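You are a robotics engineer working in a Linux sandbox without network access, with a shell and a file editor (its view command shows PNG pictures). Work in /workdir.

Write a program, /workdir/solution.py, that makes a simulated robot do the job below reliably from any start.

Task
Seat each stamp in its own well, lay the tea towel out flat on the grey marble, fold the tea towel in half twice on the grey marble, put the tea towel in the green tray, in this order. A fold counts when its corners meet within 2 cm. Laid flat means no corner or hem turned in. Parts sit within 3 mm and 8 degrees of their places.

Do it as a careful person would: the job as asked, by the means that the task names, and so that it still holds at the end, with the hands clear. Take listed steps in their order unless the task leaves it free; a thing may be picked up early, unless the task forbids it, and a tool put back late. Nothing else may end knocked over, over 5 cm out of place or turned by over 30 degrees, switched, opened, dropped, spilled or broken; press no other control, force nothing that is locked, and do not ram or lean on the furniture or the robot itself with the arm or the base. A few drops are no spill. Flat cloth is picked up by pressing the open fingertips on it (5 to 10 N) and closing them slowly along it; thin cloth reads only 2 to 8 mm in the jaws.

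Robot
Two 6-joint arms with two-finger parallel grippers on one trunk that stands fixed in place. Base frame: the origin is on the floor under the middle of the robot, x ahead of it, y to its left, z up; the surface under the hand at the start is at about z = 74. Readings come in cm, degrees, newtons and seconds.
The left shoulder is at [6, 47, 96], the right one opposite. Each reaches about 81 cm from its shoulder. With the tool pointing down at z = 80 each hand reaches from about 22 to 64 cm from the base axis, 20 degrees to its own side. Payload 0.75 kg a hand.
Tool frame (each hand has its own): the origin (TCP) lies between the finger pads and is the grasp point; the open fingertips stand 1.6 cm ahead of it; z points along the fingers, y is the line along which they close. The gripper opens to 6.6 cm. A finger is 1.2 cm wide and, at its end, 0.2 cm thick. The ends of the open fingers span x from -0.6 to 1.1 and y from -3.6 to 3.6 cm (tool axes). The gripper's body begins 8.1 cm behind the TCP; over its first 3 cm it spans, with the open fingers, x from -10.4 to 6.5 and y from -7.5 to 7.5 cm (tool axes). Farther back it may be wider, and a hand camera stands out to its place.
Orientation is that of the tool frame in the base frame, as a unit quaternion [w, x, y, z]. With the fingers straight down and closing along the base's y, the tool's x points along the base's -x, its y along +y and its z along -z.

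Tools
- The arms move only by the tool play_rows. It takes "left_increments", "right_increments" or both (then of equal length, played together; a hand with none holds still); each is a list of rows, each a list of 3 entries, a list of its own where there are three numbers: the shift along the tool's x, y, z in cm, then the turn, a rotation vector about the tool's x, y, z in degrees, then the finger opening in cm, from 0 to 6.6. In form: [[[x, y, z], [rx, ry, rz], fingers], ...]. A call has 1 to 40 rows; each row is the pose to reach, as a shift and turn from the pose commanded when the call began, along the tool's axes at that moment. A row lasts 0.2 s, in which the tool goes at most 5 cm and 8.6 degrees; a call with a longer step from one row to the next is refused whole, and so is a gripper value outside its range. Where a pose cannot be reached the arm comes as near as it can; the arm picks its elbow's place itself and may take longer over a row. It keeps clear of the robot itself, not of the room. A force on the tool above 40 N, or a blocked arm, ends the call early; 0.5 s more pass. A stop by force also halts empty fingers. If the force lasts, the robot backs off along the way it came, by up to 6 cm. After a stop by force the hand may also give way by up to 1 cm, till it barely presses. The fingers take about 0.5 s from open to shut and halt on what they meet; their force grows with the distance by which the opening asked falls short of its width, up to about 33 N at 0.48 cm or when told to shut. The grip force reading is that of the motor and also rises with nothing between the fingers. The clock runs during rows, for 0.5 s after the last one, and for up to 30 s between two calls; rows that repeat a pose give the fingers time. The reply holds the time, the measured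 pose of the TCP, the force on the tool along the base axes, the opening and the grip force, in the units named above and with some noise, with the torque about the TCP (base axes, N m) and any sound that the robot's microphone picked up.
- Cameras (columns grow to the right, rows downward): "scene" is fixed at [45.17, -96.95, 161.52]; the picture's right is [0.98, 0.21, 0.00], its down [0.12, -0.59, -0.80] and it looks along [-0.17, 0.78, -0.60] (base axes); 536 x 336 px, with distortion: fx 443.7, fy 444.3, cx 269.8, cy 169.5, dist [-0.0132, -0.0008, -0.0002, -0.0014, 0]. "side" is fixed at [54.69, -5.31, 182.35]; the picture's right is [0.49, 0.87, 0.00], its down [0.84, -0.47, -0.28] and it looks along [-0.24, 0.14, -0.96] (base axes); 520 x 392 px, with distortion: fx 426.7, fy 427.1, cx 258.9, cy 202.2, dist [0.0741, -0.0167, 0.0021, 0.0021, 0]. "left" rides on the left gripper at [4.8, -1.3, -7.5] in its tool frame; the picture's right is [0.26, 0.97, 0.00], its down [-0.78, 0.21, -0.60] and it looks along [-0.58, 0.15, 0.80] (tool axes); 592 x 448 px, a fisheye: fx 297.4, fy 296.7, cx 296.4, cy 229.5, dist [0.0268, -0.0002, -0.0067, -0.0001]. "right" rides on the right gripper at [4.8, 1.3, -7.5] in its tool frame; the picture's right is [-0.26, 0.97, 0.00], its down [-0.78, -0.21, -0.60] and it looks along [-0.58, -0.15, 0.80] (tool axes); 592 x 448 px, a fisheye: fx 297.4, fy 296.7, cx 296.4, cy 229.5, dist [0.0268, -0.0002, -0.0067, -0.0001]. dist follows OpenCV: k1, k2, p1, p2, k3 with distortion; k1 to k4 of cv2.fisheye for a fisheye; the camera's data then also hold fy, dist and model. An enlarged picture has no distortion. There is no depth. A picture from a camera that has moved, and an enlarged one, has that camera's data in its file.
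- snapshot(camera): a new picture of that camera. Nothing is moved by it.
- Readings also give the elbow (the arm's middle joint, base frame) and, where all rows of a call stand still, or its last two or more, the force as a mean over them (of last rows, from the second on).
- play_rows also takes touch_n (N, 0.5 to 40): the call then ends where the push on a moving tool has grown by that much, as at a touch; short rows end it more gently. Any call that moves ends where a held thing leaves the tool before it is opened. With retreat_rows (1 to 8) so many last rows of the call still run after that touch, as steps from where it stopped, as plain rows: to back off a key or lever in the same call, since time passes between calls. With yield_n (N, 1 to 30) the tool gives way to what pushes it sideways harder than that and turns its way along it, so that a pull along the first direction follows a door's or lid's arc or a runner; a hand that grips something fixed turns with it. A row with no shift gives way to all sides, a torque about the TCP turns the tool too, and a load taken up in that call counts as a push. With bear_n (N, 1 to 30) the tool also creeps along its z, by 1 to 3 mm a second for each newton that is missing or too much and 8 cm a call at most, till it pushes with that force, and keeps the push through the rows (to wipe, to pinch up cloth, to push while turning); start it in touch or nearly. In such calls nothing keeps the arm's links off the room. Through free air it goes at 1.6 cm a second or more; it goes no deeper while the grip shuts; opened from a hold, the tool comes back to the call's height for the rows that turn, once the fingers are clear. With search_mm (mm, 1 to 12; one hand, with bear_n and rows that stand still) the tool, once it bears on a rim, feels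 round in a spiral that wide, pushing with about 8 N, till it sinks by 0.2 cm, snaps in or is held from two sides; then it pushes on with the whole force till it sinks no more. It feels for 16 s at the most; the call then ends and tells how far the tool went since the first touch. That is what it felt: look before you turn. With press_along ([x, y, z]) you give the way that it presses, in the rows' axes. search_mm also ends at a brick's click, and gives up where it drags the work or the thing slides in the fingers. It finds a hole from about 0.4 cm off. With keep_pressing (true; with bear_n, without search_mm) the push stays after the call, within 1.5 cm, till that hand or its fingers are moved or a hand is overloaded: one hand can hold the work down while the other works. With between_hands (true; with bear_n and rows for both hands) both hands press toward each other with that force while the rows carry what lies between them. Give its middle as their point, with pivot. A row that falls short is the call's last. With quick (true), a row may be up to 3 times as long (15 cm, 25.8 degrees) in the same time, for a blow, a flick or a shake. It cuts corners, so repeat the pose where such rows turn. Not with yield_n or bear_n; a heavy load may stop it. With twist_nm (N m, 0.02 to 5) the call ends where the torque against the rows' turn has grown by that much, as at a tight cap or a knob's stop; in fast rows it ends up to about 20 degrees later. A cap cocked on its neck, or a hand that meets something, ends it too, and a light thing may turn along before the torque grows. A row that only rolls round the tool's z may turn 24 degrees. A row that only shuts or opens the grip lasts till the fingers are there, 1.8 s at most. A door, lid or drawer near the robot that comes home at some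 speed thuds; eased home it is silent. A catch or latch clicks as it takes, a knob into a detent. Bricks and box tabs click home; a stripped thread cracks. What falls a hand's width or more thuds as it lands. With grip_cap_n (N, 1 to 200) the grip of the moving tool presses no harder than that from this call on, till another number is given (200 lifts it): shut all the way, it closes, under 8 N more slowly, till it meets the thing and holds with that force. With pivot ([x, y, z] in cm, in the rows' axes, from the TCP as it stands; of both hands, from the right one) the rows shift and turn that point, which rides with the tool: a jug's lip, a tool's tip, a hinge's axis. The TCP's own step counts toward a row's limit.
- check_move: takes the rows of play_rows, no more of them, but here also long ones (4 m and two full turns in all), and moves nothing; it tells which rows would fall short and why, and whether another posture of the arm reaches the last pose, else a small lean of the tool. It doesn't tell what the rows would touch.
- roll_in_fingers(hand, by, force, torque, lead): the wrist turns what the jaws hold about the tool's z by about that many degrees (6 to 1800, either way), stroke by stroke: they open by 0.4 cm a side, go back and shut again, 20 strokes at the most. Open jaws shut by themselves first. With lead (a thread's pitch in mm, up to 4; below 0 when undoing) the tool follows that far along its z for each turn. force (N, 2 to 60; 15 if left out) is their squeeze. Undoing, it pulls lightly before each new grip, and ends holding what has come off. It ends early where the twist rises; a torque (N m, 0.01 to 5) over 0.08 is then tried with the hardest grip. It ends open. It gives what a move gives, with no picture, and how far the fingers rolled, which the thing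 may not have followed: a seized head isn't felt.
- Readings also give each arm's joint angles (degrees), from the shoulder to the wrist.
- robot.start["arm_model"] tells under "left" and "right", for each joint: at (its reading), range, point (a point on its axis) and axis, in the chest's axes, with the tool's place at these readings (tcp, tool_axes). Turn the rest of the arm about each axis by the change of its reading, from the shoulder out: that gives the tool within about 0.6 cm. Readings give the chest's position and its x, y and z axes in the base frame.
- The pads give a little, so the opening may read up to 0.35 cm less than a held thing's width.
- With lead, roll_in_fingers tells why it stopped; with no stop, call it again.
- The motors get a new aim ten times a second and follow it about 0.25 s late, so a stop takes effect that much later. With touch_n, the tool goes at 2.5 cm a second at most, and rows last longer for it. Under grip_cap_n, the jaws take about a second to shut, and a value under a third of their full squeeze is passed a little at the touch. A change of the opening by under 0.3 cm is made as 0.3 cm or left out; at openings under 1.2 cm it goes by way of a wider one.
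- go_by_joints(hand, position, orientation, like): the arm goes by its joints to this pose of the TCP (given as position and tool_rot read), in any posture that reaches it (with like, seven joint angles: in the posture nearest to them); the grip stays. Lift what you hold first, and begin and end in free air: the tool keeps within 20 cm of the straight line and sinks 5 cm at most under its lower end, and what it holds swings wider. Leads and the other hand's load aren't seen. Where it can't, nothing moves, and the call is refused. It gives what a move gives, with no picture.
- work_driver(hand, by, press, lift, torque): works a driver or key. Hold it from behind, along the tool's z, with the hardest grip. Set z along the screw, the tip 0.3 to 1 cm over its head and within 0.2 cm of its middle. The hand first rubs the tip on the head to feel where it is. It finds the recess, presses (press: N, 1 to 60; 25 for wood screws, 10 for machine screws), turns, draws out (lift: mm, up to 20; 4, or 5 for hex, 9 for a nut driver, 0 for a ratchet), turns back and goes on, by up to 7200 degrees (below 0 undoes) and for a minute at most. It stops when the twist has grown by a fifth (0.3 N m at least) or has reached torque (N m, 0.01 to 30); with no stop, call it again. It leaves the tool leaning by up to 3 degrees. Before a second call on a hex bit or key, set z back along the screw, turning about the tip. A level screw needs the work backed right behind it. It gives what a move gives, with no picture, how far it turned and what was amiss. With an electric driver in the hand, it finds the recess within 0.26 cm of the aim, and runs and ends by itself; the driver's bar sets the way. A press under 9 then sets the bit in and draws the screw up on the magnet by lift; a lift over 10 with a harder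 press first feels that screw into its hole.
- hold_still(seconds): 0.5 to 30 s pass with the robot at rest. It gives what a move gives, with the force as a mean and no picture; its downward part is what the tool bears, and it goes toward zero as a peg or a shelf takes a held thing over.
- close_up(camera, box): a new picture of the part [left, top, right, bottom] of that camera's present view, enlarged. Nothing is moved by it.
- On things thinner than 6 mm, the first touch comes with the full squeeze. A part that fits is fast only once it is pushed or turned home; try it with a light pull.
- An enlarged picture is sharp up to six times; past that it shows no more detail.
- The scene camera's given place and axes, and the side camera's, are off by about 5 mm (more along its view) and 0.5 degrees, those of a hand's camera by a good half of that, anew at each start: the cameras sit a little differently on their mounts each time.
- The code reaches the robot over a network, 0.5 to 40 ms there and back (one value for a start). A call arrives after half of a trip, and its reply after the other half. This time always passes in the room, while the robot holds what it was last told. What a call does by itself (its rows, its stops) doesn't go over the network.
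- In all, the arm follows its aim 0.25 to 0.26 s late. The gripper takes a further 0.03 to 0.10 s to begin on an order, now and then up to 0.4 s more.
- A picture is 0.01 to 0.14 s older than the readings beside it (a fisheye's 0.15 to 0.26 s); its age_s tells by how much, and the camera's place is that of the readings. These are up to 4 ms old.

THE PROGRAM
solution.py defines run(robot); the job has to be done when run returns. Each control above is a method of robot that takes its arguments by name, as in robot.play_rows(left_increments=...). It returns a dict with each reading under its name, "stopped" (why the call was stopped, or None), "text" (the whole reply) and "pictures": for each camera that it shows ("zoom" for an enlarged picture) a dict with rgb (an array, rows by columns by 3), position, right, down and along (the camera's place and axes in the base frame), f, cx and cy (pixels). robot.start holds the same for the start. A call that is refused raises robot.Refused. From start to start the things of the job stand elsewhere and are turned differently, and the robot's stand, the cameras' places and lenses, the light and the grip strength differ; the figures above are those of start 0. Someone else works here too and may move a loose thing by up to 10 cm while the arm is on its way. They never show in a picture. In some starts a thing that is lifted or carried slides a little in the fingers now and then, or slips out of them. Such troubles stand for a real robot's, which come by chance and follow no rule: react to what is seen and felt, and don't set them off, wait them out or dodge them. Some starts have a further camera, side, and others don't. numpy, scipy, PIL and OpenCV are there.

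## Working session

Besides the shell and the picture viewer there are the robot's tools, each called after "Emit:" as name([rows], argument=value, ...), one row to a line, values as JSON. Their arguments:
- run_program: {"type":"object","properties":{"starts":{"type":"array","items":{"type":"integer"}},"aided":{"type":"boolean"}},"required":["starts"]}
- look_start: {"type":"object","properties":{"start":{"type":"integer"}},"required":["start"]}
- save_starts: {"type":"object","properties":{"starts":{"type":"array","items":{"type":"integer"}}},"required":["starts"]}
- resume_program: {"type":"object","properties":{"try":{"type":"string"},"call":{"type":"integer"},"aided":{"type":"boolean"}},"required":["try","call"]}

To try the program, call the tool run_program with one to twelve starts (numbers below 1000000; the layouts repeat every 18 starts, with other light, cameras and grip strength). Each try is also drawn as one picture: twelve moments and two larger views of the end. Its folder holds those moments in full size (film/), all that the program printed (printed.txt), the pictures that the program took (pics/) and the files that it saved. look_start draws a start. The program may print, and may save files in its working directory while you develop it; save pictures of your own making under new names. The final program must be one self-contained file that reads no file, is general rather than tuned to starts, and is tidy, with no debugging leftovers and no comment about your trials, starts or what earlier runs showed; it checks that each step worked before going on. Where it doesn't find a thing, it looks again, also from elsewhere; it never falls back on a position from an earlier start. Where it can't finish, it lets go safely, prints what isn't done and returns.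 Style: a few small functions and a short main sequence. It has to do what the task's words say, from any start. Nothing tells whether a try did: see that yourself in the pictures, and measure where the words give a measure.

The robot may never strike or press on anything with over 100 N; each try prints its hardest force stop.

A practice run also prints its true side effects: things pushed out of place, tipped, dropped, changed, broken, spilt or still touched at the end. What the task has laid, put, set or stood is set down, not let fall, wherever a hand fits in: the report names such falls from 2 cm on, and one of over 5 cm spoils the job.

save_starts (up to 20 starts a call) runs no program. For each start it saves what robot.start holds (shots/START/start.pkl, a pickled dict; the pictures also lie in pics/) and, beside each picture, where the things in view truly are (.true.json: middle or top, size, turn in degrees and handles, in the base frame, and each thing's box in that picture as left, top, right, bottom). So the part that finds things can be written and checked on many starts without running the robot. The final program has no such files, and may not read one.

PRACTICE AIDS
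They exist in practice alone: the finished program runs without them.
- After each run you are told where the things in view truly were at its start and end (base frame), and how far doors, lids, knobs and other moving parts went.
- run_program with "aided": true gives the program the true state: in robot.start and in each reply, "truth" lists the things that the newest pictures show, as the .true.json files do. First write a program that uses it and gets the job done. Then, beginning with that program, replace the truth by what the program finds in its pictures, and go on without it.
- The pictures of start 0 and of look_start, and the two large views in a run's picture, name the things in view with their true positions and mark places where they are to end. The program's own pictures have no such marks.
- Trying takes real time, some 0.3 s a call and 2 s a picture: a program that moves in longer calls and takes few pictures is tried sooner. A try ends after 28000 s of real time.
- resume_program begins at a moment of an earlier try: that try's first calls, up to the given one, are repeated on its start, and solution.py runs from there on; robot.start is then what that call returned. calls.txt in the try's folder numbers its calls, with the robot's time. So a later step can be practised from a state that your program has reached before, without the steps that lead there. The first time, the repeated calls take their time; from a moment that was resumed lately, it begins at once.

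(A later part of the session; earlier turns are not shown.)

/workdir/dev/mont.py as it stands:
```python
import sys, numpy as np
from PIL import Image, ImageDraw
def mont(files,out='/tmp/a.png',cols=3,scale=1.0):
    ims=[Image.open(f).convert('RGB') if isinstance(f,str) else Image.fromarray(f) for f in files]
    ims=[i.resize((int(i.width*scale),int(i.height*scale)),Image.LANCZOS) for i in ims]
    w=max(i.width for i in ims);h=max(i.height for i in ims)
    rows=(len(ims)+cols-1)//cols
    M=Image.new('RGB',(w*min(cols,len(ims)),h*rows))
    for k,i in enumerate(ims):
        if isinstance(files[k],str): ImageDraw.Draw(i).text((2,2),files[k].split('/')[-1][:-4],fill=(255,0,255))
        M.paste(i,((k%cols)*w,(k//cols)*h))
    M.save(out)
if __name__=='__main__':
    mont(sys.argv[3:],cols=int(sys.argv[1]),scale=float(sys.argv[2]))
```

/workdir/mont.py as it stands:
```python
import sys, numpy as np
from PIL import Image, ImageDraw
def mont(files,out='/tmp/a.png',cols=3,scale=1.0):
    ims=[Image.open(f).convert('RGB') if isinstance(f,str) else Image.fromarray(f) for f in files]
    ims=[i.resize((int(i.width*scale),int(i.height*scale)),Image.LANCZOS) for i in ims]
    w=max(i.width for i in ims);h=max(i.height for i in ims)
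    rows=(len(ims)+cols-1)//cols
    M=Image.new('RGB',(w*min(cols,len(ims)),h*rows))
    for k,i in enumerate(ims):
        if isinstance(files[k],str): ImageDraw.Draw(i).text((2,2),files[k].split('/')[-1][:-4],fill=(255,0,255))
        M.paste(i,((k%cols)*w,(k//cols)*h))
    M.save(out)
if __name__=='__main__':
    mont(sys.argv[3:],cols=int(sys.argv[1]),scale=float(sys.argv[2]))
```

```bash
cd /workdir && python3 dev/mont.py 8 0.75 $(for s in 7 15 2 0 10 9; do ls runs/073_start$s/dbg/*take_corner.jpg | head -8; done) ; for s in 7 15 2 0 10 9; do ls runs/073_start$s/dbg/*take_corner.jpg | head -8 | wc -l; done; grep -h "trail\|take_corner" runs/073_start{7,15,2,10,9}/log.txt | cut -c1-150
```

```text
6
8
8
6
7
7
[89s/195] take_corner left (np.float64(0.84), 1, 24)
[109s/299] trail -42 [[51.4,23.0,105.3],[36.2,15.1,74.2],[30.0,-6.7,74.1],[50.5,26.0,75.3]] 0.32 top 105.8
[113s/318] take_corner right None
[130s/399] trail 5 [[50.5,22.0,105.3],[39.9,9.3,74.6],[30.3,-5.1,74.1],[49.9,25.4,75.0]] 0.29 top 105.8
[133s/420] take_corner right None
[152s/500] trail -90 [[52.4,22.8,105.9],[39.9,11.8,74.2],[26.8,-3.3,74.7],[52.9,25.7,74.8]] 0.32 top 105.9
[176s/630] take_corner right (np.float64(0.78), 1, 6)
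[222s/861] take_corner right (np.float64(0.87), -1, 60)
[281s/1079] trail 0 [[51.1,26.0,87.5],[50.7,7.9,74.1],[42.7,5.3,74.1],[52.9,24.8,99.0]] 0.18 top 106.9
[89s/243] take_corner left (np.float64(0.58), 1, 36)
[109s/365] trail -42 [[57.3,21.3,92.1],[33.2,8.1,74.1],[34.1,11.0,74.1],[55.8,17.5,91.1]] 0.24 top 105.9
[112s/387] take_corner right None
[129s/482] trail 5 [[55.7,22.9,93.3],[34.5,6.8,74.1],[33.9,10.6,74.6],[57.1,20.8,90.5]] 0.2 top 105.7
[133s/505] take_corner right None
[151s/594] trail -90 [[55.8,17.5,93.0],[31.5,13.0,74.1],[33.9,13.0,74.1],[53.0,16.9,89.7]] 0.2 top 105.2
[154s/616] take_corner right None
[174s] trail raised the arms were held up
[191s/762] take_corner left None
[214s/849] take_corner left (np.float64(0.73), 1, 84)
[233s/940] trail -42 [[55.2,23.2,75.9],[34.6,0.0,74.5],[47.0,9.2,74.1],[54.8,21.5,104.6]] 0.21 top 106.2
[262s/1070] take_corner right (np.float64(0.62), 1, 0)
[69s/129] take_corner left None
[89s/209] take_corner left (np.float64(0.79), 1, -126)
[105s/312] trail -42 [[33.5,3.5,74.1],[54.4,26.1,74.3],[49.2,29.8,101.1],[49.0,18.7,74.1]] 0.23 top 105.6
[111s/346] take_corner right None
[127s/432] trail 5 [[34.6,3.0,74.5],[53.5,29.2,74.4],[48.8,25.2,100.4],[47.7,21.3,74.1]] 0.23 top 105.8
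[131s/453] take_corner right None
[149s/537] trail -90 [[32.9,3.6,74.5],[52.6,27.9,74.1],[50.9,30.3,101.4],[45.7,23.0,74.1]] 0.24 top 105.7
[153s/556] take_corner right None
[172s/660] trail 50 [[34.6,1.9,74.3],[54.9,29.5,74.6],[49.2,23.4,100.5],[44.6,23.6,74.1]] 0.25 top 105.6
[197s/782] take_corner right (np.float64(0.78), 1, 12)
[227s/945] take_corner right None
[272s/1094] take_corner left (np.float64(0.53), 1, 60)
[282s] trail raised the towel slipped out of the fingers
[91s/207] take_corner left (np.float64(0.73), 1, 30)
[111s/323] trail -42 [[52.4,22.6,103.2],[35.2,9.8,74.4],[26.5,6.3,74.1],[50.5,22.3,77.7]] 0.22 top 105.9
[135s/458] take_corner right (np.float64(0.61), -1, 96)
[204s/756] take_corner left (np.float64(0.56), 1, -48)
[223s/863] trail -42 [[58.0,17.9,78.4],[27.0,5.3,74.1],[32.0,19.5,74.1],[52.8,22.0,103.9]] 0.29 top 105.8
[245s/951] take_corner right (np.float64(0.75), -1, 42)
[298s/1310] take_corner right (np.float64(0.91), -1, 66)
[86s/199] take_corner left (np.float64(0.61), 1, 30)
[107s/310] trail -42 [[51.4,22.3,103.5],[36.3,11.4,74.5],[27.6,7.4,74.1],[45.6,17.9,79.0]] 0.23 top 106.4
[134s/457] take_corner right (np.float64(0.89), -1, 54)
[201s/739] take_corner left (np.float64(0.64), 1, -36)
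[220s/839] trail -42 [[56.8,17.3,81.9],[27.0,9.2,74.1],[32.8,18.1,74.1],[52.1,21.2,104.3]] 0.29 top 107.3
[243s/915] take_corner right (np.float64(0.81), -1, 42)
[270s/1092] take_corner right None
```

View /tmp/a.png

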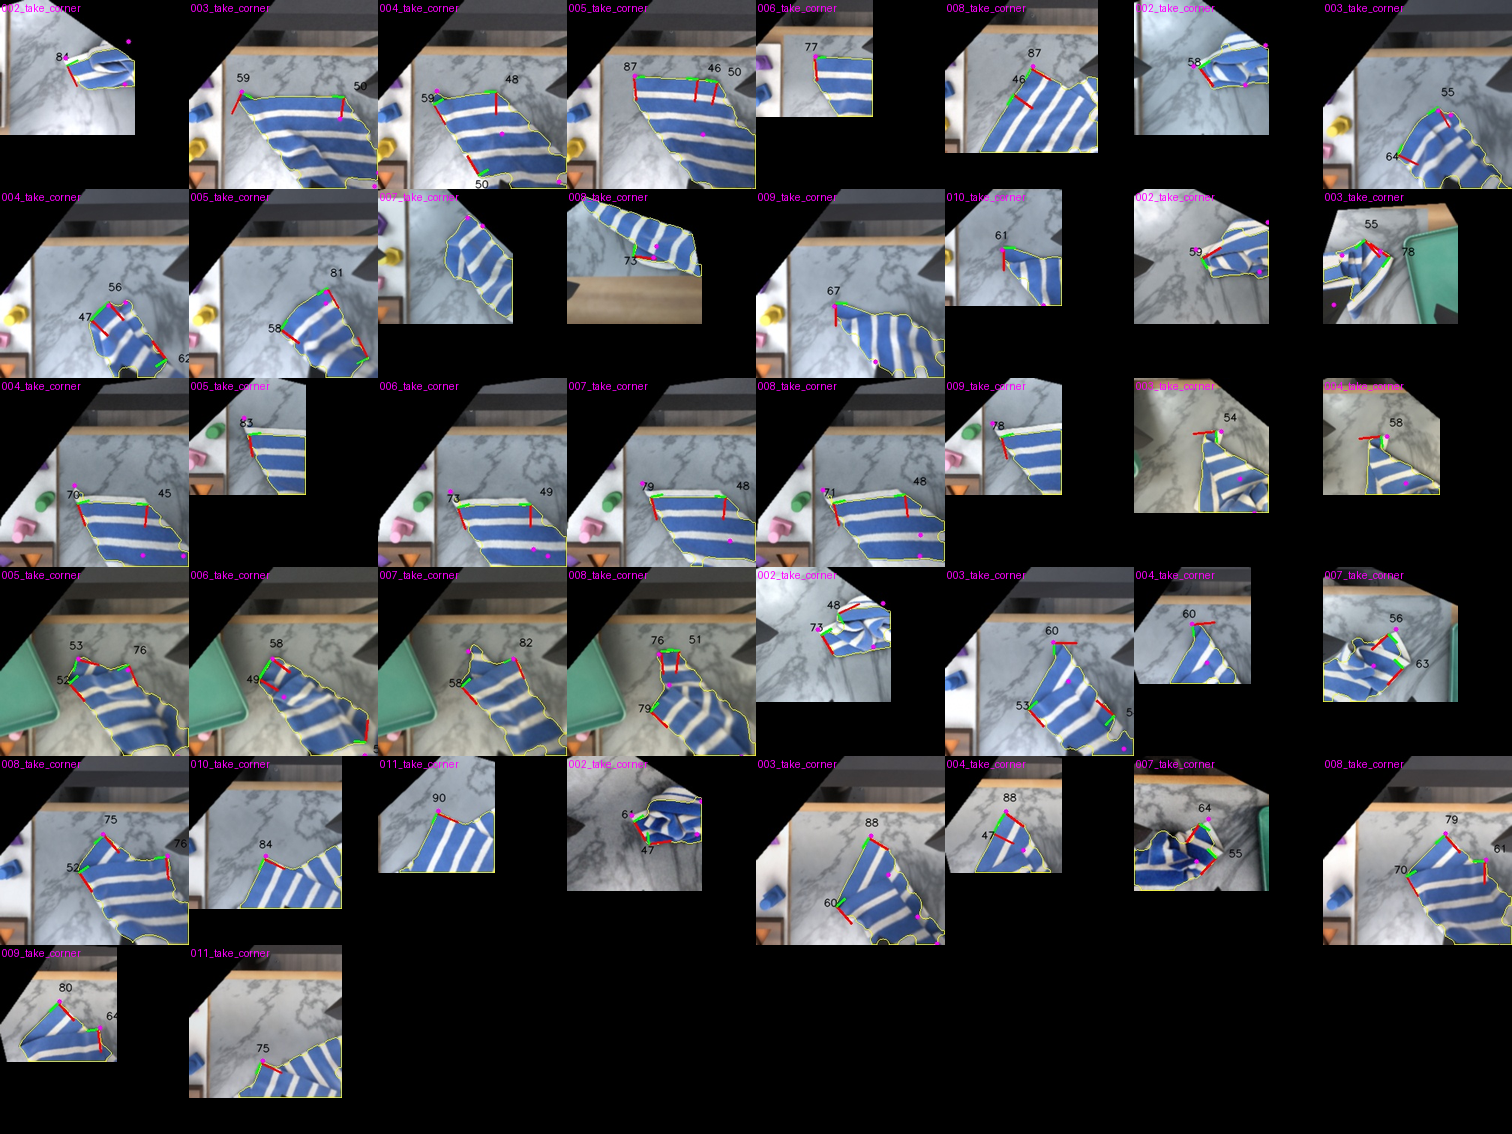

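```bash
cd /workdir && for s in 4 11 16; do sed -n '/CHECKPOINT flat/,$p' runs/073_start$s/log.txt | cut -c1-250 | grep -v "^\[.*lift\|stretch"; done; python3 dev/mont.py 6 1.0 $(for s in 4 11 16; do ls runs/073_start$s/dbg/*.jpg | tail -6; done)
```

```text
CHECKPOINT flat call 133 time 208.3
     middle line {'left': array([55.48, 12.92]), 'right': array([29.46, 13.97])}
[220s/928] slide right [29.46 13.97] [[23.1,29.6,74.1],[28.5,-10.4,74.1],[59.8,-9.3,74.6],[53.8,34.1,74.1]] 0.95 top 76.7
[229s/941] survey sides [42.93 31.01 40.01 31.03] misfit 2.15 12.25 hem 1 [[23.1,29.6,74.1],[28.5,-10.4,74.1],[59.8,-9.3,74.6],[53.8,34.1,74.1]] 0.95 top 76.7
     middle line {'left': array([55.58, 12.35]), 'right': array([29.7 ,  8.58])}
[252s/996] pinch left spot [55.9 12.3] miss [-0.  -0.1  0.3] lean 11 w 3.4 gap 0.23 nearest c3 20.2
[272s/1101] pinch right spot [29.6  8.6] miss [-0.2  0.   0.2] lean 12 w 3.4 gap 0.23 nearest c1 19.0
[295s/1314] let_go left right [[26.5,-9.5,74.6],[26.7,-9.2,74.4],[26.0,22.6,74.1],[26.2,21.4,74.3]] 0.49 top 75.6
[301s/1327] see_folded sides [30.91 20.75 31.37 20.41] misfit 1.24 [[26.5,-9.5,74.6],[26.7,-9.2,74.4],[26.0,22.6,74.1],[26.2,21.4,74.3]] 0.49 top 75.6 MAX 32.1 01/23 0.4 1.2 03/12 30.9 31.8
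CHECKPOINT half call 182 time 302.3
[324s/1461] pinch left spot [46.5  6.7] miss [-0.2 -0.1  0.2] lean 1 w 6.4 gap 0.49 nearest c3 23.4
[339s/1563] pinch right spot [29.   6.3] miss [-0.1  0.1  0.3] lean 8 w 6.4 gap 0.38 nearest c3 11.8
[355s/1682] let_go left right [[26.2,1.4,74.3],[25.7,2.1,74.2],[25.1,1.5,74.4],[26.7,1.3,74.7]] 0.27 top 76.0
[361s/1692] see_folded sides [20.59 16.18 20.53 16.01] misfit 1.13 [[26.2,1.4,74.3],[25.7,2.1,74.2],[25.1,1.5,74.4],[26.7,1.3,74.7]] 0.27 top 76.0 MAX 1.6 01/23 0.9 1.6 03/12 0.6 0.9
CHECKPOINT packet call 211 time 362.2
[367s/1700] find_tray (array([39.92, 49.08]), 0.0) None None
[374.6s/1723s] shut left at [40.99 11.86 76.23] off [ 0.04 -0.13  0.32] F[-16.1, 8.7, 7.5] gap 0.38 q[ 31  59  62  36  83 -41]
    shut [[26.6,1.3,74.3],[26.0,2.0,74.2],[25.6,1.5,74.3],[27.3,1.3,74.6]] 76.6 MAX 1.7 01/23 0.9 1.7 03/12 0.8 0.6
    end [[51.0,42.8,74.7],[50.4,42.5,74.7],[51.1,42.6,74.8],[51.2,44.2,75.0]] 76.7 MAX 1.9 01/23 0.7 1.6 03/12 1.4 0.7
   tray  None
CHECKPOINT flat call 130 time 203.6
     middle line {'left': array([54.82, 13.17]), 'right': array([28.57, 13.58])}
[218s/797] slide right [28.57 13.58] [[22.9,29.7,74.1],[27.8,-10.2,74.1],[59.4,-9.4,74.1],[53.4,34.3,74.1]] 0.95 top 76.4
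[228s/814] survey sides [43.24 30.79 39.7  31.4 ] misfit 2.38 12.54 hem 1 [[22.9,29.7,74.1],[27.8,-10.2,74.1],[59.4,-9.4,74.1],[53.4,34.3,74.1]] 0.95 top 76.4
     middle line {'left': array([54.9, 12.6]), 'right': array([28.89,  8.73])}
[246s/858] pinch left spot [55.2 12.6] miss [-0.  -0.1  0.4] lean 9 w 3.4 gap 0.27 nearest c3 20.1
[266s/920] pinch right spot [28.9  8.7] miss [-0.2  0.1  0.4] lean 13 w 3.4 gap 0.27 nearest c1 19.3
[284s/1028] let_go left right [[26.8,-9.7,74.2],[26.8,-9.3,74.1],[25.7,22.4,74.1],[25.7,21.2,74.3]] 0.5 top 75.4
[291s/1040] see_folded sides [31.07 20.83 31.32 20.82] misfit 1.06 [[26.8,-9.7,74.2],[26.8,-9.3,74.1],[25.7,22.4,74.1],[25.7,21.2,74.3]] 0.5 top 75.4 MAX 32.1 01/23 0.4 1.2 03/12 30.9 31.7
CHECKPOINT half call 180 time 291.7
[308s/1165] pinch left spot [46.3  7.2] miss [-0.  -0.2  0.3] lean 1 w 6.4 gap 0.54 nearest c3 23.3
[321s/1294] pinch right spot [28.5  6.4] miss [-0.2  0.1  0.4] lean 8 w 6.4 gap 0.38 nearest c3 12.7
[337s/1444] let_go left right [[25.9,1.5,74.2],[25.8,1.8,74.3],[23.4,2.1,74.1],[25.0,2.1,74.5]] 0.27 top 76.1
[344s/1456] see_folded sides [20.49 16.9  20.86 16.05] misfit 1.39 [[25.9,1.5,74.2],[25.8,1.8,74.3],[23.4,2.1,74.1],[25.0,2.1,74.5]] 0.27 top 76.1 MAX 2.6 01/23 0.3 1.6 03/12 1.1 2.4
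CHECKPOINT packet call 209 time 344.6
[349s/1466] find_tray (array([40.11, 48.84]), 1.6365771293640137) None None
[356.9s/1485s] shut left at [40.19 11.79 76.31] off [ 0.08 -0.21  0.4 ] F[-14.4, 7.1, 8.0] gap 0.3 q[ 32  58  62  35  85 -43]
    shut [[25.5,1.5,74.3],[25.4,1.8,74.4],[23.2,2.2,74.1],[24.9,2.3,74.6]] 76.6 MAX 2.4 01/23 0.3 1.8 03/12 1.0 2.3
    end [[51.3,41.6,74.5],[51.1,41.6,74.7],[50.7,40.3,74.5],[50.6,41.9,75.0]] 76.8 MAX 1.7 01/23 0.3 1.7 03/12 0.9 1.4
   tray  None
CHECKPOINT flat call 131 time 206.5
     middle line {'left': array([54.8 , 12.96]), 'right': array([28.79, 13.81])}
[218s/764] slide right [28.79 13.81] [[23.2,29.7,74.1],[28.3,-10.4,74.2],[59.7,-9.7,74.3],[53.7,33.9,74.1]] 0.94 top 76.5
[228s/781] survey sides [43.16 30.59 39.32 31.09] misfit 2.67 12.3 hem 1 [[23.2,29.7,74.1],[28.3,-10.4,74.2],[59.7,-9.7,74.3],[53.7,33.9,74.1]] 0.94 top 76.5
     middle line {'left': array([54.89, 12.26]), 'right': array([29.21,  8.67])}
[250s/841] pinch left spot [55.2 12. ] miss [ 0.  -0.3  0.3] lean 9 w 3.4 gap 0.26 nearest c3 20.3
[270s/907] pinch right spot [29.1  8.5] miss [-0.   0.2  0.2] lean 11 w 3.4 gap 0.26 nearest c1 19.2
[289s/1011] let_go left right [[24.6,-8.5,74.1],[27.5,-9.7,74.9],[25.9,21.8,74.1],[26.2,22.2,74.2]] 0.5 top 76.2
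[295s/1022] see_folded sides [30.89 20.58 32.41 20.78] misfit 1.7 [[24.6,-8.5,74.1],[27.5,-9.7,74.9],[25.9,21.8,74.1],[26.2,22.2,74.2]] 0.5 top 76.2 MAX 31.9 01/23 3.2 0.5 03/12 30.7 31.6
CHECKPOINT half call 180 time 296.5
[309s/1097] pinch left spot [45.3  7.2] miss [-0.  -0.2  0.3] lean 1 w 6.4 gap 0.38 nearest c3 21.9
[322s/1228] pinch right spot [27.7  6.3] miss [-0.2 -0.   0.2] lean 8 w 6.4 gap 0.38 nearest c0 11.7
[338s/1390] let_go left right [[29.6,-0.8,74.5],[27.0,1.8,74.2],[27.1,3.4,74.7],[26.5,3.5,74.8]] 0.27 top 76.3
[345s/1401] see_folded sides [19.73 16.56 24.   14.29] misfit 1.99 [[29.6,-0.8,74.5],[27.0,1.8,74.2],[27.1,3.4,74.7],[26.5,3.5,74.8]] 0.27 top 76.3 MAX 5.3 01/23 3.7 0.6 03/12 5.3 1.7
CHECKPOINT packet call 209 time 345.6
[350s/1409] find_tray (array([40.55, 46.85]), -3.0940475463867188) None None
[357.8s/1441s] shut left at [41.18 13.01 76.26] off [ 0.17 -0.16  0.35] F[-16.4, 8.1, 7.0] gap 0.35 q[ 31  59  62  35  86 -43]
    shut [[30.1,-0.7,74.5],[27.5,1.9,74.2],[28.0,3.7,74.7],[27.5,3.8,74.8]] 76.9 MAX 5.2 01/23 3.7 0.5 03/12 5.2 1.9
    end [[53.9,41.9,76.0],[51.3,39.6,74.7],[49.7,40.4,75.2],[49.5,39.9,75.4]] 77.8 MAX 4.9 01/23 3.7 0.6 03/12 4.9 1.9
   tray  {'centre': [41.1, 46.8, 75.1], 'yaw': -93.0, 'tilt': 0, 'foot_top_z': [74.0, 76.2]}
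```

View /tmp/a.png

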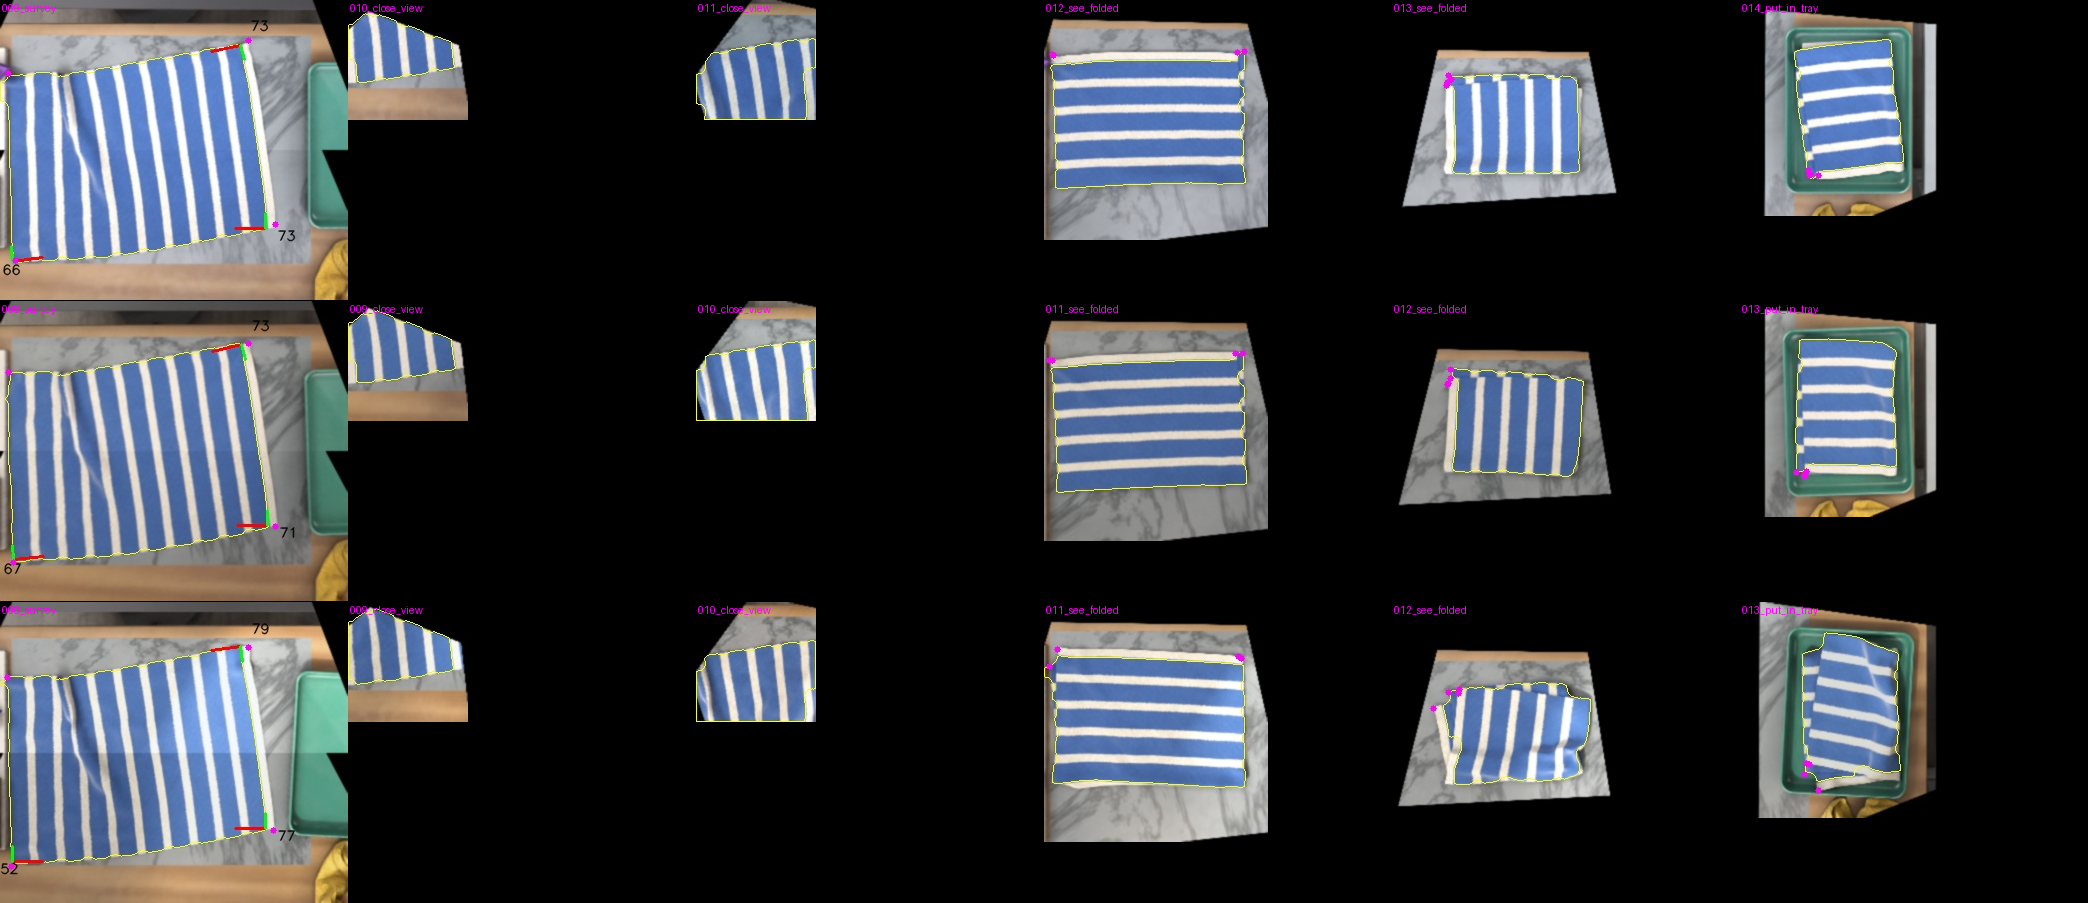

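```bash
cd /workdir && for s in 073_start4 073_start11 073_start16 072_start6; do echo $s; sed -n '/CHECKPOINT flat/,$p' runs/$s/log.txt | cut -c1-200 | grep "lift\|let_go\|pinch"; done; sed -n '/^def view_from_above/,/^def /p' dev/src/c_stamps.py; cat dev/mock.py | head -80
```

```text
073_start4
[252s/996] pinch left spot [55.9 12.3] miss [-0.  -0.1  0.3] lean 11 w 3.4 gap 0.23 nearest c3 20.2
[253s/1002] lift left True [0.23] [[24.5,29.8,74.1],[28.9,-10.4,74.1],[60.3,-7.8,74.6],[55.3,32.4,74.1]] 0.91 top 76.6
[272s/1101] pinch right spot [29.6  8.6] miss [-0.2  0.   0.2] lean 12 w 3.4 gap 0.23 nearest c1 19.0
[273s/1108] lift right True [0.23] [[24.5,29.0,74.1],[28.9,-10.4,74.1],[60.3,-7.9,74.6],[55.3,32.2,74.1]] 0.91 top 77.2
[295s/1314] let_go left right [[26.5,-9.5,74.6],[26.7,-9.2,74.4],[26.0,22.6,74.1],[26.2,21.4,74.3]] 0.49 top 75.6
[324s/1461] pinch left spot [46.5  6.7] miss [-0.2 -0.1  0.2] lean 1 w 6.4 gap 0.49 nearest c3 23.4
[325s/1478] lift left True [0.29] [[28.5,-9.1,74.5],[28.6,-8.7,74.4],[28.3,22.3,74.1],[28.3,21.1,74.3]] 0.46 top 77.8
[339s/1563] pinch right spot [29.   6.3] miss [-0.1  0.1  0.3] lean 8 w 6.4 gap 0.38 nearest c3 11.8
[340s/1569] lift right True [0.38] [[26.7,-6.5,74.4],[27.0,-6.0,74.3],[26.6,19.4,74.1],[26.5,17.8,74.2]] 0.41 top 78.2
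[355s/1682] let_go left right [[26.2,1.4,74.3],[25.7,2.1,74.2],[25.1,1.5,74.4],[26.7,1.3,74.7]] 0.27 top 76.0
[376s/1729] lift left True [0.32] [[27.0,1.3,74.3],[26.5,2.0,74.2],[26.1,1.4,74.3],[27.7,1.3,74.6]] 0.25 top 78.0
073_start11
[246s/858] pinch left spot [55.2 12.6] miss [-0.  -0.1  0.4] lean 9 w 3.4 gap 0.27 nearest c3 20.1
[247s/862] lift left True [0.24] [[24.2,29.7,74.1],[28.5,-10.3,74.1],[60.0,-8.1,74.1],[55.0,32.6,74.1]] 0.92 top 76.3
[266s/920] pinch right spot [28.9  8.7] miss [-0.2  0.1  0.4] lean 13 w 3.4 gap 0.27 nearest c1 19.3
[267s/923] lift right True [0.27] [[24.0,28.8,74.1],[28.5,-10.4,74.1],[60.0,-8.1,74.1],[54.7,32.5,74.1]] 0.91 top 77.0
[284s/1028] let_go left right [[26.8,-9.7,74.2],[26.8,-9.3,74.1],[25.7,22.4,74.1],[25.7,21.2,74.3]] 0.5 top 75.4
[308s/1165] pinch left spot [46.3  7.2] miss [-0.  -0.2  0.3] lean 1 w 6.4 gap 0.54 nearest c3 23.3
[309s/1184] lift left True [0.3] [[29.0,-9.4,74.2],[28.9,-9.1,74.1],[27.7,22.4,74.1],[27.6,21.1,74.3]] 0.46 top 77.3
[321s/1294] pinch right spot [28.5  6.4] miss [-0.2  0.1  0.4] lean 8 w 6.4 gap 0.38 nearest c3 12.7
[322s/1304] lift right True [0.38] [[27.2,-6.8,74.2],[27.3,-6.5,74.1],[26.7,20.4,74.1],[26.7,19.1,74.3]] 0.42 top 77.9
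[337s/1444] let_go left right [[25.9,1.5,74.2],[25.8,1.8,74.3],[23.4,2.1,74.1],[25.0,2.1,74.5]] 0.27 top 76.1
[358s/1491] lift left True [0.27] [[25.6,1.5,74.3],[25.5,1.8,74.4],[23.4,2.2,74.1],[25.1,2.3,74.6]] 0.26 top 77.7
073_start16
[250s/841] pinch left spot [55.2 12. ] miss [ 0.  -0.3  0.3] lean 9 w 3.4 gap 0.26 nearest c3 20.3
[251s/846] lift left True [0.26] [[24.7,29.9,74.1],[28.7,-10.4,74.2],[60.3,-8.2,74.3],[55.4,32.1,74.1]] 0.91 top 76.5
[270s/907] pinch right spot [29.1  8.5] miss [-0.   0.2  0.2] lean 11 w 3.4 gap 0.26 nearest c1 19.2
[271s/911] lift right True [0.26] [[24.2,28.9,74.1],[28.7,-10.4,74.2],[60.3,-8.2,74.3],[55.1,32.1,74.1]] 0.9 top 77.0
[289s/1011] let_go left right [[24.6,-8.5,74.1],[27.5,-9.7,74.9],[25.9,21.8,74.1],[26.2,22.2,74.2]] 0.5 top 76.2
[309s/1097] pinch left spot [45.3  7.2] miss [-0.  -0.2  0.3] lean 1 w 6.4 gap 0.38 nearest c3 21.9
[310s/1109] lift left True [0.38] [[27.0,-8.7,74.1],[29.7,-9.4,74.9],[28.8,21.6,74.1],[29.2,21.9,74.2]] 0.45 top 76.8
[322s/1228] pinch right spot [27.7  6.3] miss [-0.2 -0.   0.2] lean 8 w 6.4 gap 0.38 nearest c0 11.7
[323s/1237] lift right True [0.38] [[24.8,-5.2,74.1],[27.5,-6.6,75.1],[27.3,18.9,74.1],[27.4,19.0,74.2]] 0.4 top 77.8
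[338s/1390] let_go left right [[29.6,-0.8,74.5],[27.0,1.8,74.2],[27.1,3.4,74.7],[26.5,3.5,74.8]] 0.27 top 76.3
[359s/1449] lift left True [0.32] [[30.5,-0.7,74.5],[27.8,1.9,74.2],[28.2,3.7,74.6],[27.7,3.8,74.8]] 0.27 top 78.2
072_start6
[306s/1476] pinch left spot [53.9 14.3] miss [ 0.1 -0.   0.1] lean 1 w 3.4 gap 0.3 nearest c3 20.3
[307s/1482] lift left True [0.25] [[22.9,30.9,74.7],[29.2,-10.4,74.2],[60.2,-5.7,74.7],[53.9,34.6,74.1]] 0.94 top 76.1
[329s/1584] pinch right spot [27.6  9.8] miss [ 0.  -0.   0.2] lean 15 w 3.4 gap 0.28 nearest c1 20.3
[330s/1588] lift right True [0.28] [[22.6,29.5,74.6],[29.4,-10.4,74.2],[60.3,-5.7,74.7],[53.4,34.8,74.1]] 0.93 top 77.1
[348s/1678] let_go left right [[27.0,-9.5,74.6],[27.1,-9.0,74.1],[25.5,22.4,74.1],[25.3,21.8,74.4]] 0.5 top 75.1
[369s/1727] pinch left spot [46.4  7.6] miss [-0.1 -0.1  0.3] lean 1 w 6.4 gap 0.32 nearest c1 23.8
[370s/1731] lift left True [0.32] [[28.9,-9.2,74.5],[28.9,-8.7,74.1],[27.5,22.3,74.1],[27.2,21.8,74.4]] 0.46 top 77.3
[391s/1826] pinch right spot [28.6  6.8] miss [-0.1 -0.1  0.2] lean 9 w 6.4 gap 0.41 nearest c1 12.8
[392s/1832] lift right True [0.39] [[27.0,-6.5,74.4],[27.2,-6.0,74.1],[26.9,20.3,74.1],[26.5,19.6,74.4]] 0.42 top 78.2
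[406s/1922] let_go left right [[25.7,1.6,74.1],[25.2,2.0,74.3],[23.9,2.1,74.1],[24.9,1.5,74.7]] 0.26 top 75.8
[427s/1958] lift left True [0.35] [[26.4,1.6,74.1],[26.0,2.0,74.3],[24.7,2.0,74.2],[25.8,1.5,74.7]] 0.25 top 77.9
def view_from_above(arms, hand, point, height, spin=0, near=None):
    """A picture in which the point shows clear of the fingers; enlarged to what is near it, if that is given."""
    yaw = heading(hand, point) + spin
    place = at(point[:2] + 1.5 * way(yaw), height)
    turn = upright(hand, place, yaw)
    if norm(arms.goal(hand)[0] - place) > 25:
        arms.jump(hand, place, turn)
    else:
        arms.follow({hand: [(at(arms.goal(hand)[0], max(arms.goal(hand)[0][2], 84)), None, None), (place, turn, None)]})
    return arms.look(hand, near)


def measure_holder(arms, holder, empty):
"""kinematic dry run of the cloth motions"""
import sys; sys.path.insert(0,'/workdir/dev')
import main,pickle
from main import *
np.set_printoptions(precision=1,suppress=True,linewidth=200)
def keepout(h,p):
    z=p[2]
    need=np.interp(z,[76,80,83,86],[25.3,24.2,22.6,12])
    if h=='left' and p[1]>=36: need=max(need,np.interp(z,[80,86,89,95],[27,22,20,12]))
    return need-p[0]
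class Mock(Arms):
    def __init__(s):
        s.grip={h:OPEN for h in HANDS}; s.aim={}; s.sent={}; s.error={h:np.zeros(12) for h in HANDS}; s.sense={h:np.zeros(6) for h in HANDS}; s.read={}; s.moving=False; s.rows=0
        for h in HANDS: p=vec(26,-58*SIGN[h],104); s.aim[h]=s.sent[h]=inverse(h,p,upright(h,p))
    def joints(s,h): return s.aim[h]
    def gap(s,h): return max(s.grip[h],0.3)
    def command(s,h,q,b): return q
    def forget_aim(s,h): pass
    def recover_aim(s,h): pass
    def wait(s,*a): pass
    def check(s,rows):
        who=[f.f_code.co_name for f in (sys._getframe(k) for k in range(2,6) if k<len(__import__('inspect').stack())) if f.f_code.co_name not in('follow','carry','move','shift','<module>','<genexpr>')][:2]
        for h,R in rows.items():
            Q=np.vstack([s.sent[h],np.array(R)[:,:6]]); rm=np.minimum(Q-LIMITS[:,0],LIMITS[:,1]-Q); P=[forward(h,q) for q in Q]
            k,j=np.unravel_index(rm.argmin(),rm.shape)
            if rm.min()<2: print('   LIMIT',who,h,'joint',j+1,round(rm.min(),1),P[k][0])
            ko=[keepout(h,p) for p,_ in P]
            if max(ko)>0: print('   KEEPOUT',who,h,round(max(ko),1),P[np.argmax(ko)][0])
            if len(R)>1 and np.abs(np.diff(Q,axis=0)).max()>40: k=np.abs(np.diff(Q,axis=0)).max(1).argmax(); print('   FLIP',who,h,Q[k],Q[k+1],P[k][0])
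            o=OTHER[h]; PO=[forward(o,q) for q in np.array(rows[o])[:,:6]] if o in rows else [forward(o,s.sent[o])]*len(R)
            d=min(norm((p-R_.apply([0,0,10]))-(po-Ro.apply([0,0,10]))) for (p,R_),(po,Ro) in zip(P[1:],PO))
            if d<19 and h=='left': print('   NEAR',who,round(d,1))
            lean=max(np.degrees(np.arccos(min(1,-R_.apply([0,0,1])[2]))) for _,R_ in P)
            if lean>78: print('   lean',who,h,round(lean))
    def send(s,rows,**k):
        s.check(rows); s.rows+=max(map(len,rows.values()))
        for h in rows: s.sent[h],s.grip[h]=rows[h][-1][:6],rows[h][-1][6]
        return True
    def jump(s,h,p,R):
        q=inverse(h,p,R); s.sent[h]=q; s.check({h:[np.r_[q,0]]}); s.aim[h]=q; return True
    def look(s,*a): return None
def site_for(yc,turn=0):
    s=Site.__new__(Site); s.marble=vec(41,yc); s.tray=vec(40,yc+32.5); s.tray_turn=turn; s.edge=20; s.low=yc-25; s.middle=yc-1.7; return s
class FakeTowel:
    def __init__(s,mid,size,ang=0,cs=()): s.mid,s.size,s.ang,s.cs=mid,vec(*size),ang,cs; s.places=s.outline=box(mid,s.size/2)[:,:2]
    def corners(s): return list(s.cs)
    def frame(s,f=90): return s.mid,s.size,way(f),way(f-90)
    def white_hem(s,c): return 1
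    def hem_end(s): return 1
    def white_stripe(s,p,a): return p
    def stripe_way(s,p,r,w=0): return unit(r)
    def end_of(s,p,o): return p+o*(np.max((s.places-p)@o))
    def quadrilateral(s,f=90):
        a,c=way(f)*s.size.max()/2,way(f-90)*s.size.min()/2; return np.array([s.mid+a+c,s.mid-a+c,s.mid-a-c,s.mid+a-c])
def C(p,ang,sense): return Corner(0.9,vec(*p),way(ang),way(ang+90*sense),sense)
NEXT=[]
def take_corner(arms,site,hand,near,reach,suits=lambda c:True,grip=long_hem_grip):
    c=NEXT.pop(0)
    if c is None: view_from_above(arms,hand,near,89+reach/2); return None
    view_from_above(arms,hand,near,89+reach/2); g=reach_for(site,hand,*grip(c,3.4))
    if not g or not suits(c): print('   NOGRIP',hand,c.place,bool(g),near); NEXT.insert(0,c); return None
    pinch(arms,hand,*g,3.4); lift(arms,hand); return c
main.take_corner=take_corner
main.overlook=lambda a,h,pts,yaw=0:a.jump(h,at(pts.mean(0)-[12,0,0],105),upright(h,at(pts.mean(0)-[12,0,0],105),15*SIGN[h]+yaw))
if __name__=='__main__':
  for yc in (15,25,5):
    print('yc',yc); a=Mock(); s=site_for(yc); low=s.low; lane=np.clip(low+3,-8,-2)
    A=C((40.5,yc-9-3*(yc==5)),35,1); B=C((31,low+13),58,-1); T=C((28,lane+8),80,-1); T2=C((31,lane+5),15,1)
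    main.Towel=lambda *k:FakeTowel(vec(40,yc),(20,36))
    for seq in ([A]+[None]*3+[T,B],[A,T,B],[A,T2,B]):
        print('  seq',len(seq)); NEXT[:]=seq; a=Mock()
        try: open_further(a,s,FakeTowel(vec(40,yc+1),(4,30),cs=[A]))
        except Trouble as e: print('TROUBLE',e)
    for near in (1,0):
        x=27 if near else 56; E=[C((x,low+44),-90,1 if near else -1),C((x,low+1.5),90,-1 if near else 1)]
        print('  edge',near); NEXT[:]=E[::-1]; a=Mock()
        try: open_further(a,s,FakeTowel(vec(40,yc+1),(4,30),cs=E))
        except (Trouble,Exception) as e: print('TROUBLE',repr(e))
    print('  shake'); a=Mock(); main.take_fold=lambda a,s,t:(view_from_above(a,'left',vec(38,yc+18),90),pinch(a,'left',*reach_for(s,'left',vec(38,yc+18),-20),5.5,10,1.4),lift(a,'left'))
    shake_out(a,s,None)
```

```bash
cd /workdir && for s in 7 8 17 3 4 11 16 10; do echo "== $s"; grep "stretch\|lay \|let_go" runs/073_start$s/log.txt | cut -c1-170 | head -12| grep -v "let_go right"; done
```

```text
== 7
[184s/668] stretch 45.3 [0.23, 0.2] [[27.2,39.8,107.9],[27.7,4.9,83.4],[28.5,-10.4,107.4],[26.6,24.0,80.6]] 0.21 top 108.5
[191s/716] lay [[52.8,38.9,79.1],[29.6,4.5,74.1],[55.5,-9.4,75.4],[27.4,23.6,74.1]] 0.57 top 79.1
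[230s/889] stretch 40.6 [0.23, 0.27] [[48.6,33.6,108.1],[50.7,-8.2,107.0],[51.2,-10.2,78.5],[48.4,33.3,76.5]] 0.12 top 108.4
[236s/908] lay [[27.0,32.6,76.6],[29.0,-7.9,75.7],[55.0,-10.1,74.1],[52.3,33.9,74.1]] 0.86 top 76.8
[240s/916] let_go left right [[26.3,33.4,75.0],[27.6,-8.4,74.1],[54.9,-10.1,74.1],[52.2,33.9,74.1]] 0.87 top 76.0
[287s/1130] let_go left [[47.6,25.2,74.1],[50.9,8.1,74.1],[43.0,5.7,74.1],[53.3,22.5,77.0]] 0.2 top 80.8
== 8
[145s/524] stretch 45.4 [0.25, 0.17] [[27.2,30.7,106.9],[28.7,-7.6,89.9],[25.5,-20.2,97.3],[27.3,20.2,82.0]] 0.14 top 108.1
[153s/568] lay [[52.6,29.7,78.0],[36.1,-7.3,74.1],[43.7,-20.4,74.7],[29.8,21.9,74.1]] 0.6 top 79.2
[190s/783] stretch 40.5 [0.25, 0.25] [[47.9,23.2,106.3],[50.1,-18.8,107.3],[49.0,-17.5,78.3],[48.8,24.8,80.7]] 0.09 top 108.5
[196s/821] lay [[26.3,22.6,75.3],[28.6,-18.5,75.9],[57.7,-19.2,74.2],[51.9,21.1,74.1]] 0.94 top 77.0
[200s/836] let_go left right [[26.0,24.9,74.1],[27.1,-18.6,74.1],[57.7,-19.2,74.2],[51.8,21.1,74.1]] 0.96 top 75.2
[260s/1036] stretch 41.0 [0.27, 0.29] [[50.4,25.8,107.1],[50.0,-19.1,106.3],[48.8,-18.7,77.2],[48.9,24.0,78.5]] 0.07 top 108.3
[266s/1078] lay [[28.4,25.4,75.9],[28.2,-19.0,75.2],[57.4,-19.6,74.1],[52.4,20.9,74.1]] 0.96 top 77.0
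[270s/1092] let_go left right [[26.8,25.4,74.2],[26.7,-18.9,74.1],[57.4,-19.6,74.1],[52.3,20.9,74.1]] 0.98 top 75.3
== 17
[137s/474] stretch 45.5 [0.16, 0.2] [[27.5,40.0,107.5],[27.0,2.0,87.7],[27.6,-11.2,104.0],[27.2,25.4,79.6]] 0.19 top 108.5
[144s/525] lay [[52.9,39.3,78.8],[33.9,3.1,74.2],[48.6,-11.0,76.3],[27.1,26.5,74.1]] 0.6 top 79.2
[198s/833] stretch 40.6 [0.16, 0.25] [[48.9,33.7,108.0],[50.4,-7.5,107.1],[49.8,-9.6,79.0],[49.5,34.2,76.8]] 0.14 top 108.6
[204s/863] lay [[27.1,32.9,76.7],[28.5,-7.8,75.7],[52.2,-9.1,74.1],[57.5,34.6,74.2]] 0.91 top 77.0
[208s/874] let_go left right [[26.5,34.4,74.9],[26.8,-8.2,74.1],[52.2,-9.1,74.1],[57.4,34.6,74.2]] 0.93 top 75.9
[269s/1095] stretch 40.7 [0.29, 0.25] [[49.9,35.8,107.8],[50.3,-8.3,105.8],[48.9,-7.3,77.5],[50.6,36.1,78.7]] 0.08 top 107.9
[275s/1148] lay [[27.2,35.0,76.8],[28.3,-8.6,75.2],[52.4,-7.4,74.1],[55.9,36.0,74.2]] 0.91 top 76.9
[279s/1169] let_go left right [[24.9,34.5,74.2],[26.9,-8.4,74.2],[52.4,-7.4,74.1],[55.9,36.0,74.2]] 0.96 top 75.8
== 3
[138s/458] stretch 45.4 [0.27, 0.15] [[28.2,40.9,107.4],[23.7,5.8,82.4],[27.7,-9.3,108.3],[29.7,24.8,82.1]] 0.19 top 108.6
[145s/498] lay [[53.6,39.9,78.7],[28.1,6.4,74.1],[53.4,-9.5,76.2],[29.9,25.3,74.1]] 0.57 top 79.2
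[184s/689] stretch 40.6 [0.27, 0.27] [[48.4,34.7,107.6],[49.9,-8.1,107.1],[51.2,-8.4,78.4],[50.5,34.7,78.9]] 0.13 top 108.3
[190s/723] lay [[26.6,34.2,76.4],[28.1,-8.0,75.9],[57.1,-9.7,74.1],[57.3,34.5,74.1]] 0.96 top 76.8
[194s/731] let_go left right [[27.0,34.8,75.6],[26.5,-8.3,74.1],[57.1,-9.7,74.1],[57.3,34.5,74.1]] 0.98 top 75.6
[275s/1022] stretch 45.3 [0.27, 0.19] [[27.6,40.5,105.7],[27.9,5.0,86.5],[27.7,-10.5,105.1],[29.0,27.0,82.0]] 0.18 top 108.7
[283s/1076] lay [[52.9,39.6,76.9],[33.0,5.8,74.1],[52.0,-10.5,75.2],[30.4,27.9,74.1]] 0.56 top 79.4
[319s/1347] stretch 40.1 [0.27, 0.23] [[48.1,33.6,105.6],[49.7,-8.2,106.9],[49.2,-7.6,78.6],[51.1,36.0,79.6]] 0.12 top 108.3
[326s/1379] lay [[26.7,33.3,74.6],[28.0,-8.1,75.4],[56.6,-9.2,74.2],[57.5,35.0,74.1]] 0.95 top 77.1
[329s/1395] let_go left right [[27.9,35.3,75.1],[26.5,-8.1,74.1],[56.5,-9.2,74.2],[57.5,35.0,74.1]] 0.96 top 76.6
== 4
[142s/580] stretch 45.6 [0.2, 0.23] [[27.4,40.5,107.3],[26.0,5.9,82.9],[28.5,-10.0,105.4],[30.6,24.6,83.1]] 0.2 top 108.3
[150s/627] lay [[52.8,40.1,78.5],[29.6,6.7,74.1],[54.0,-9.6,74.1],[32.2,25.6,74.2]] 0.56 top 79.4
[187s/842] stretch 40.5 [0.2, 0.29] [[48.2,33.6,107.5],[50.3,-7.9,107.0],[50.3,-7.5,78.1],[49.4,35.2,79.8]] 0.09 top 108.5
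[193s/871] lay [[26.4,32.9,76.0],[28.3,-8.0,75.8],[57.3,-9.2,74.6],[57.2,34.9,74.1]] 0.95 top 77.0
[197s/882] let_go left right [[26.4,34.9,74.4],[26.6,-8.0,74.1],[57.3,-9.2,74.6],[57.2,34.9,74.1]] 0.97 top 75.4
[295s/1314] let_go left right [[26.5,-9.5,74.6],[26.7,-9.2,74.4],[26.0,22.6,74.1],[26.2,21.4,74.3]] 0.49 top 75.6
[355s/1682] let_go left right [[26.2,1.4,74.3],[25.7,2.1,74.2],[25.1,1.5,74.4],[26.7,1.3,74.7]] 0.27 top 76.0
== 11
[140s/478] stretch 45.4 [0.27, 0.24] [[27.2,40.6,106.8],[26.6,5.3,83.9],[25.6,-9.7,106.0],[27.1,23.7,83.2]] 0.16 top 108.1
[147s/514] lay [[52.4,39.7,78.1],[31.2,4.8,74.1],[50.8,-9.6,74.7],[31.3,23.4,74.1]] 0.56 top 79.1
[182s/696] stretch 39.9 [0.27, 0.19] [[48.5,33.5,107.0],[49.4,-4.9,105.6],[50.6,-7.9,77.9],[49.1,35.3,79.2]] 0.11 top 108.4
[188s/731] lay [[26.3,32.4,76.0],[26.4,-6.6,74.4],[57.5,-9.3,74.1],[56.5,35.1,74.1]] 0.96 top 76.9
[192s/746] let_go left right [[25.7,34.0,74.9],[26.0,-8.3,74.1],[57.5,-9.2,74.1],[56.4,35.1,74.1]] 0.98 top 75.9
[284s/1028] let_go left right [[26.8,-9.7,74.2],[26.8,-9.3,74.1],[25.7,22.4,74.1],[25.7,21.2,74.3]] 0.5 top 75.4
[337s/1444] let_go left right [[25.9,1.5,74.2],[25.8,1.8,74.3],[23.4,2.1,74.1],[25.0,2.1,74.5]] 0.27 top 76.1
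== 16
[140s/451] stretch 45.3 [0.26, 0.26] [[26.7,40.0,105.4],[27.1,6.7,83.7],[29.7,-8.8,106.4],[28.5,24.8,82.6]] 0.2 top 108.1
[148s/489] lay [[52.8,39.6,76.7],[30.0,7.2,74.1],[54.5,-9.7,74.3],[30.6,25.0,74.2]] 0.56 top 79.4
[185s/672] stretch 40.2 [0.26, 0.22] [[47.9,32.9,105.4],[50.1,-8.5,106.7],[50.8,-8.3,77.9],[50.9,35.4,79.6]] 0.11 top 108.1
[191s/706] lay [[26.3,32.3,74.1],[28.4,-8.5,75.9],[57.5,-9.4,74.3],[57.0,34.7,74.1]] 0.95 top 77.0
[195s/719] let_go left right [[26.5,35.0,74.1],[26.9,-8.5,74.2],[57.4,-9.4,74.3],[57.0,34.7,74.1]] 0.98 top 75.6
[289s/1011] let_go left right [[24.6,-8.5,74.1],[27.5,-9.7,74.9],[25.9,21.8,74.1],[26.2,22.2,74.2]] 0.5 top 76.2
[338s/1390] let_go left right [[29.6,-0.8,74.5],[27.0,1.8,74.2],[27.1,3.4,74.7],[26.5,3.5,74.8]] 0.27 top 76.3
== 10
[145s/519] stretch 45.6 [0.26, 0.19] [[27.8,40.3,105.7],[29.4,6.5,85.7],[27.6,-11.6,104.3],[28.2,26.3,82.2]] 0.15 top 108.3
[153s/553] lay [[53.4,40.2,77.2],[34.5,7.4,74.2],[50.8,-11.0,75.7],[30.0,27.6,74.5]] 0.55 top 79.7
[173s/666] let_go left [[38.3,22.8,75.8],[34.6,7.5,74.2],[50.8,-11.0,75.3],[30.1,27.7,74.3]] 0.31 top 79.1
[255s/992] stretch 45.6 [0.27, 0.24] [[30.9,25.6,82.7],[28.3,-9.8,104.8],[27.2,2.3,91.4],[28.4,40.0,106.2]] 0.2 top 109.3
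[262s/1051] lay [[29.7,27.2,74.1],[51.8,-9.3,74.1],[37.0,2.5,74.1],[54.3,39.6,77.5]] 0.55 top 79.3
[305s/1377] stretch 40.5 [0.27, 0.26] [[52.7,35.3,79.4],[52.4,-7.5,78.6],[50.3,-7.6,107.0],[49.5,34.5,105.9]] 0.15 top 108.4
[311s/1421] lay [[57.1,36.2,74.7],[57.4,-8.3,74.1],[28.3,-7.7,75.5],[27.7,33.7,74.4]] 0.96 top 76.8
[315s/1433] let_go left right [[57.1,36.2,74.6],[57.4,-8.3,74.1],[27.2,-8.1,74.1],[26.4,35.6,74.1]] 0.98 top 75.2
```

```bash
cd /workdir && ls runs/073_start*/dbg/*take_long_edge.jpg | tr '\n' ' '; python3 dev/mont.py 7 1.1 $(ls runs/073_start*/dbg/*take_long_edge.jpg)
```

```text
runs/073_start0/dbg/009_take_long_edge.jpg runs/073_start10/dbg/005_take_long_edge.jpg runs/073_start10/dbg/009_take_long_edge.jpg runs/073_start11/dbg/005_take_long_edge.jpg runs/073_start15/dbg/011_take_long_edge.jpg runs/073_start16/dbg/004_take_long_edge.jpg runs/073_start17/dbg/005_take_long_edge.jpg runs/073_start2/dbg/010_take_long_edge.jpg runs/073_start3/dbg/005_take_long_edge.jpg runs/073_start3/dbg/013_take_long_edge.jpg runs/073_start4/dbg/005_take_long_edge.jpg runs/073_start7/dbg/007_take_long_edge.jpg runs/073_start8/dbg/005_take_long_edge.jpg runs/073_start9/dbg/005_take_long_edge.jpg runs/073_start9/dbg/010_take_long_edge.jpg 
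```

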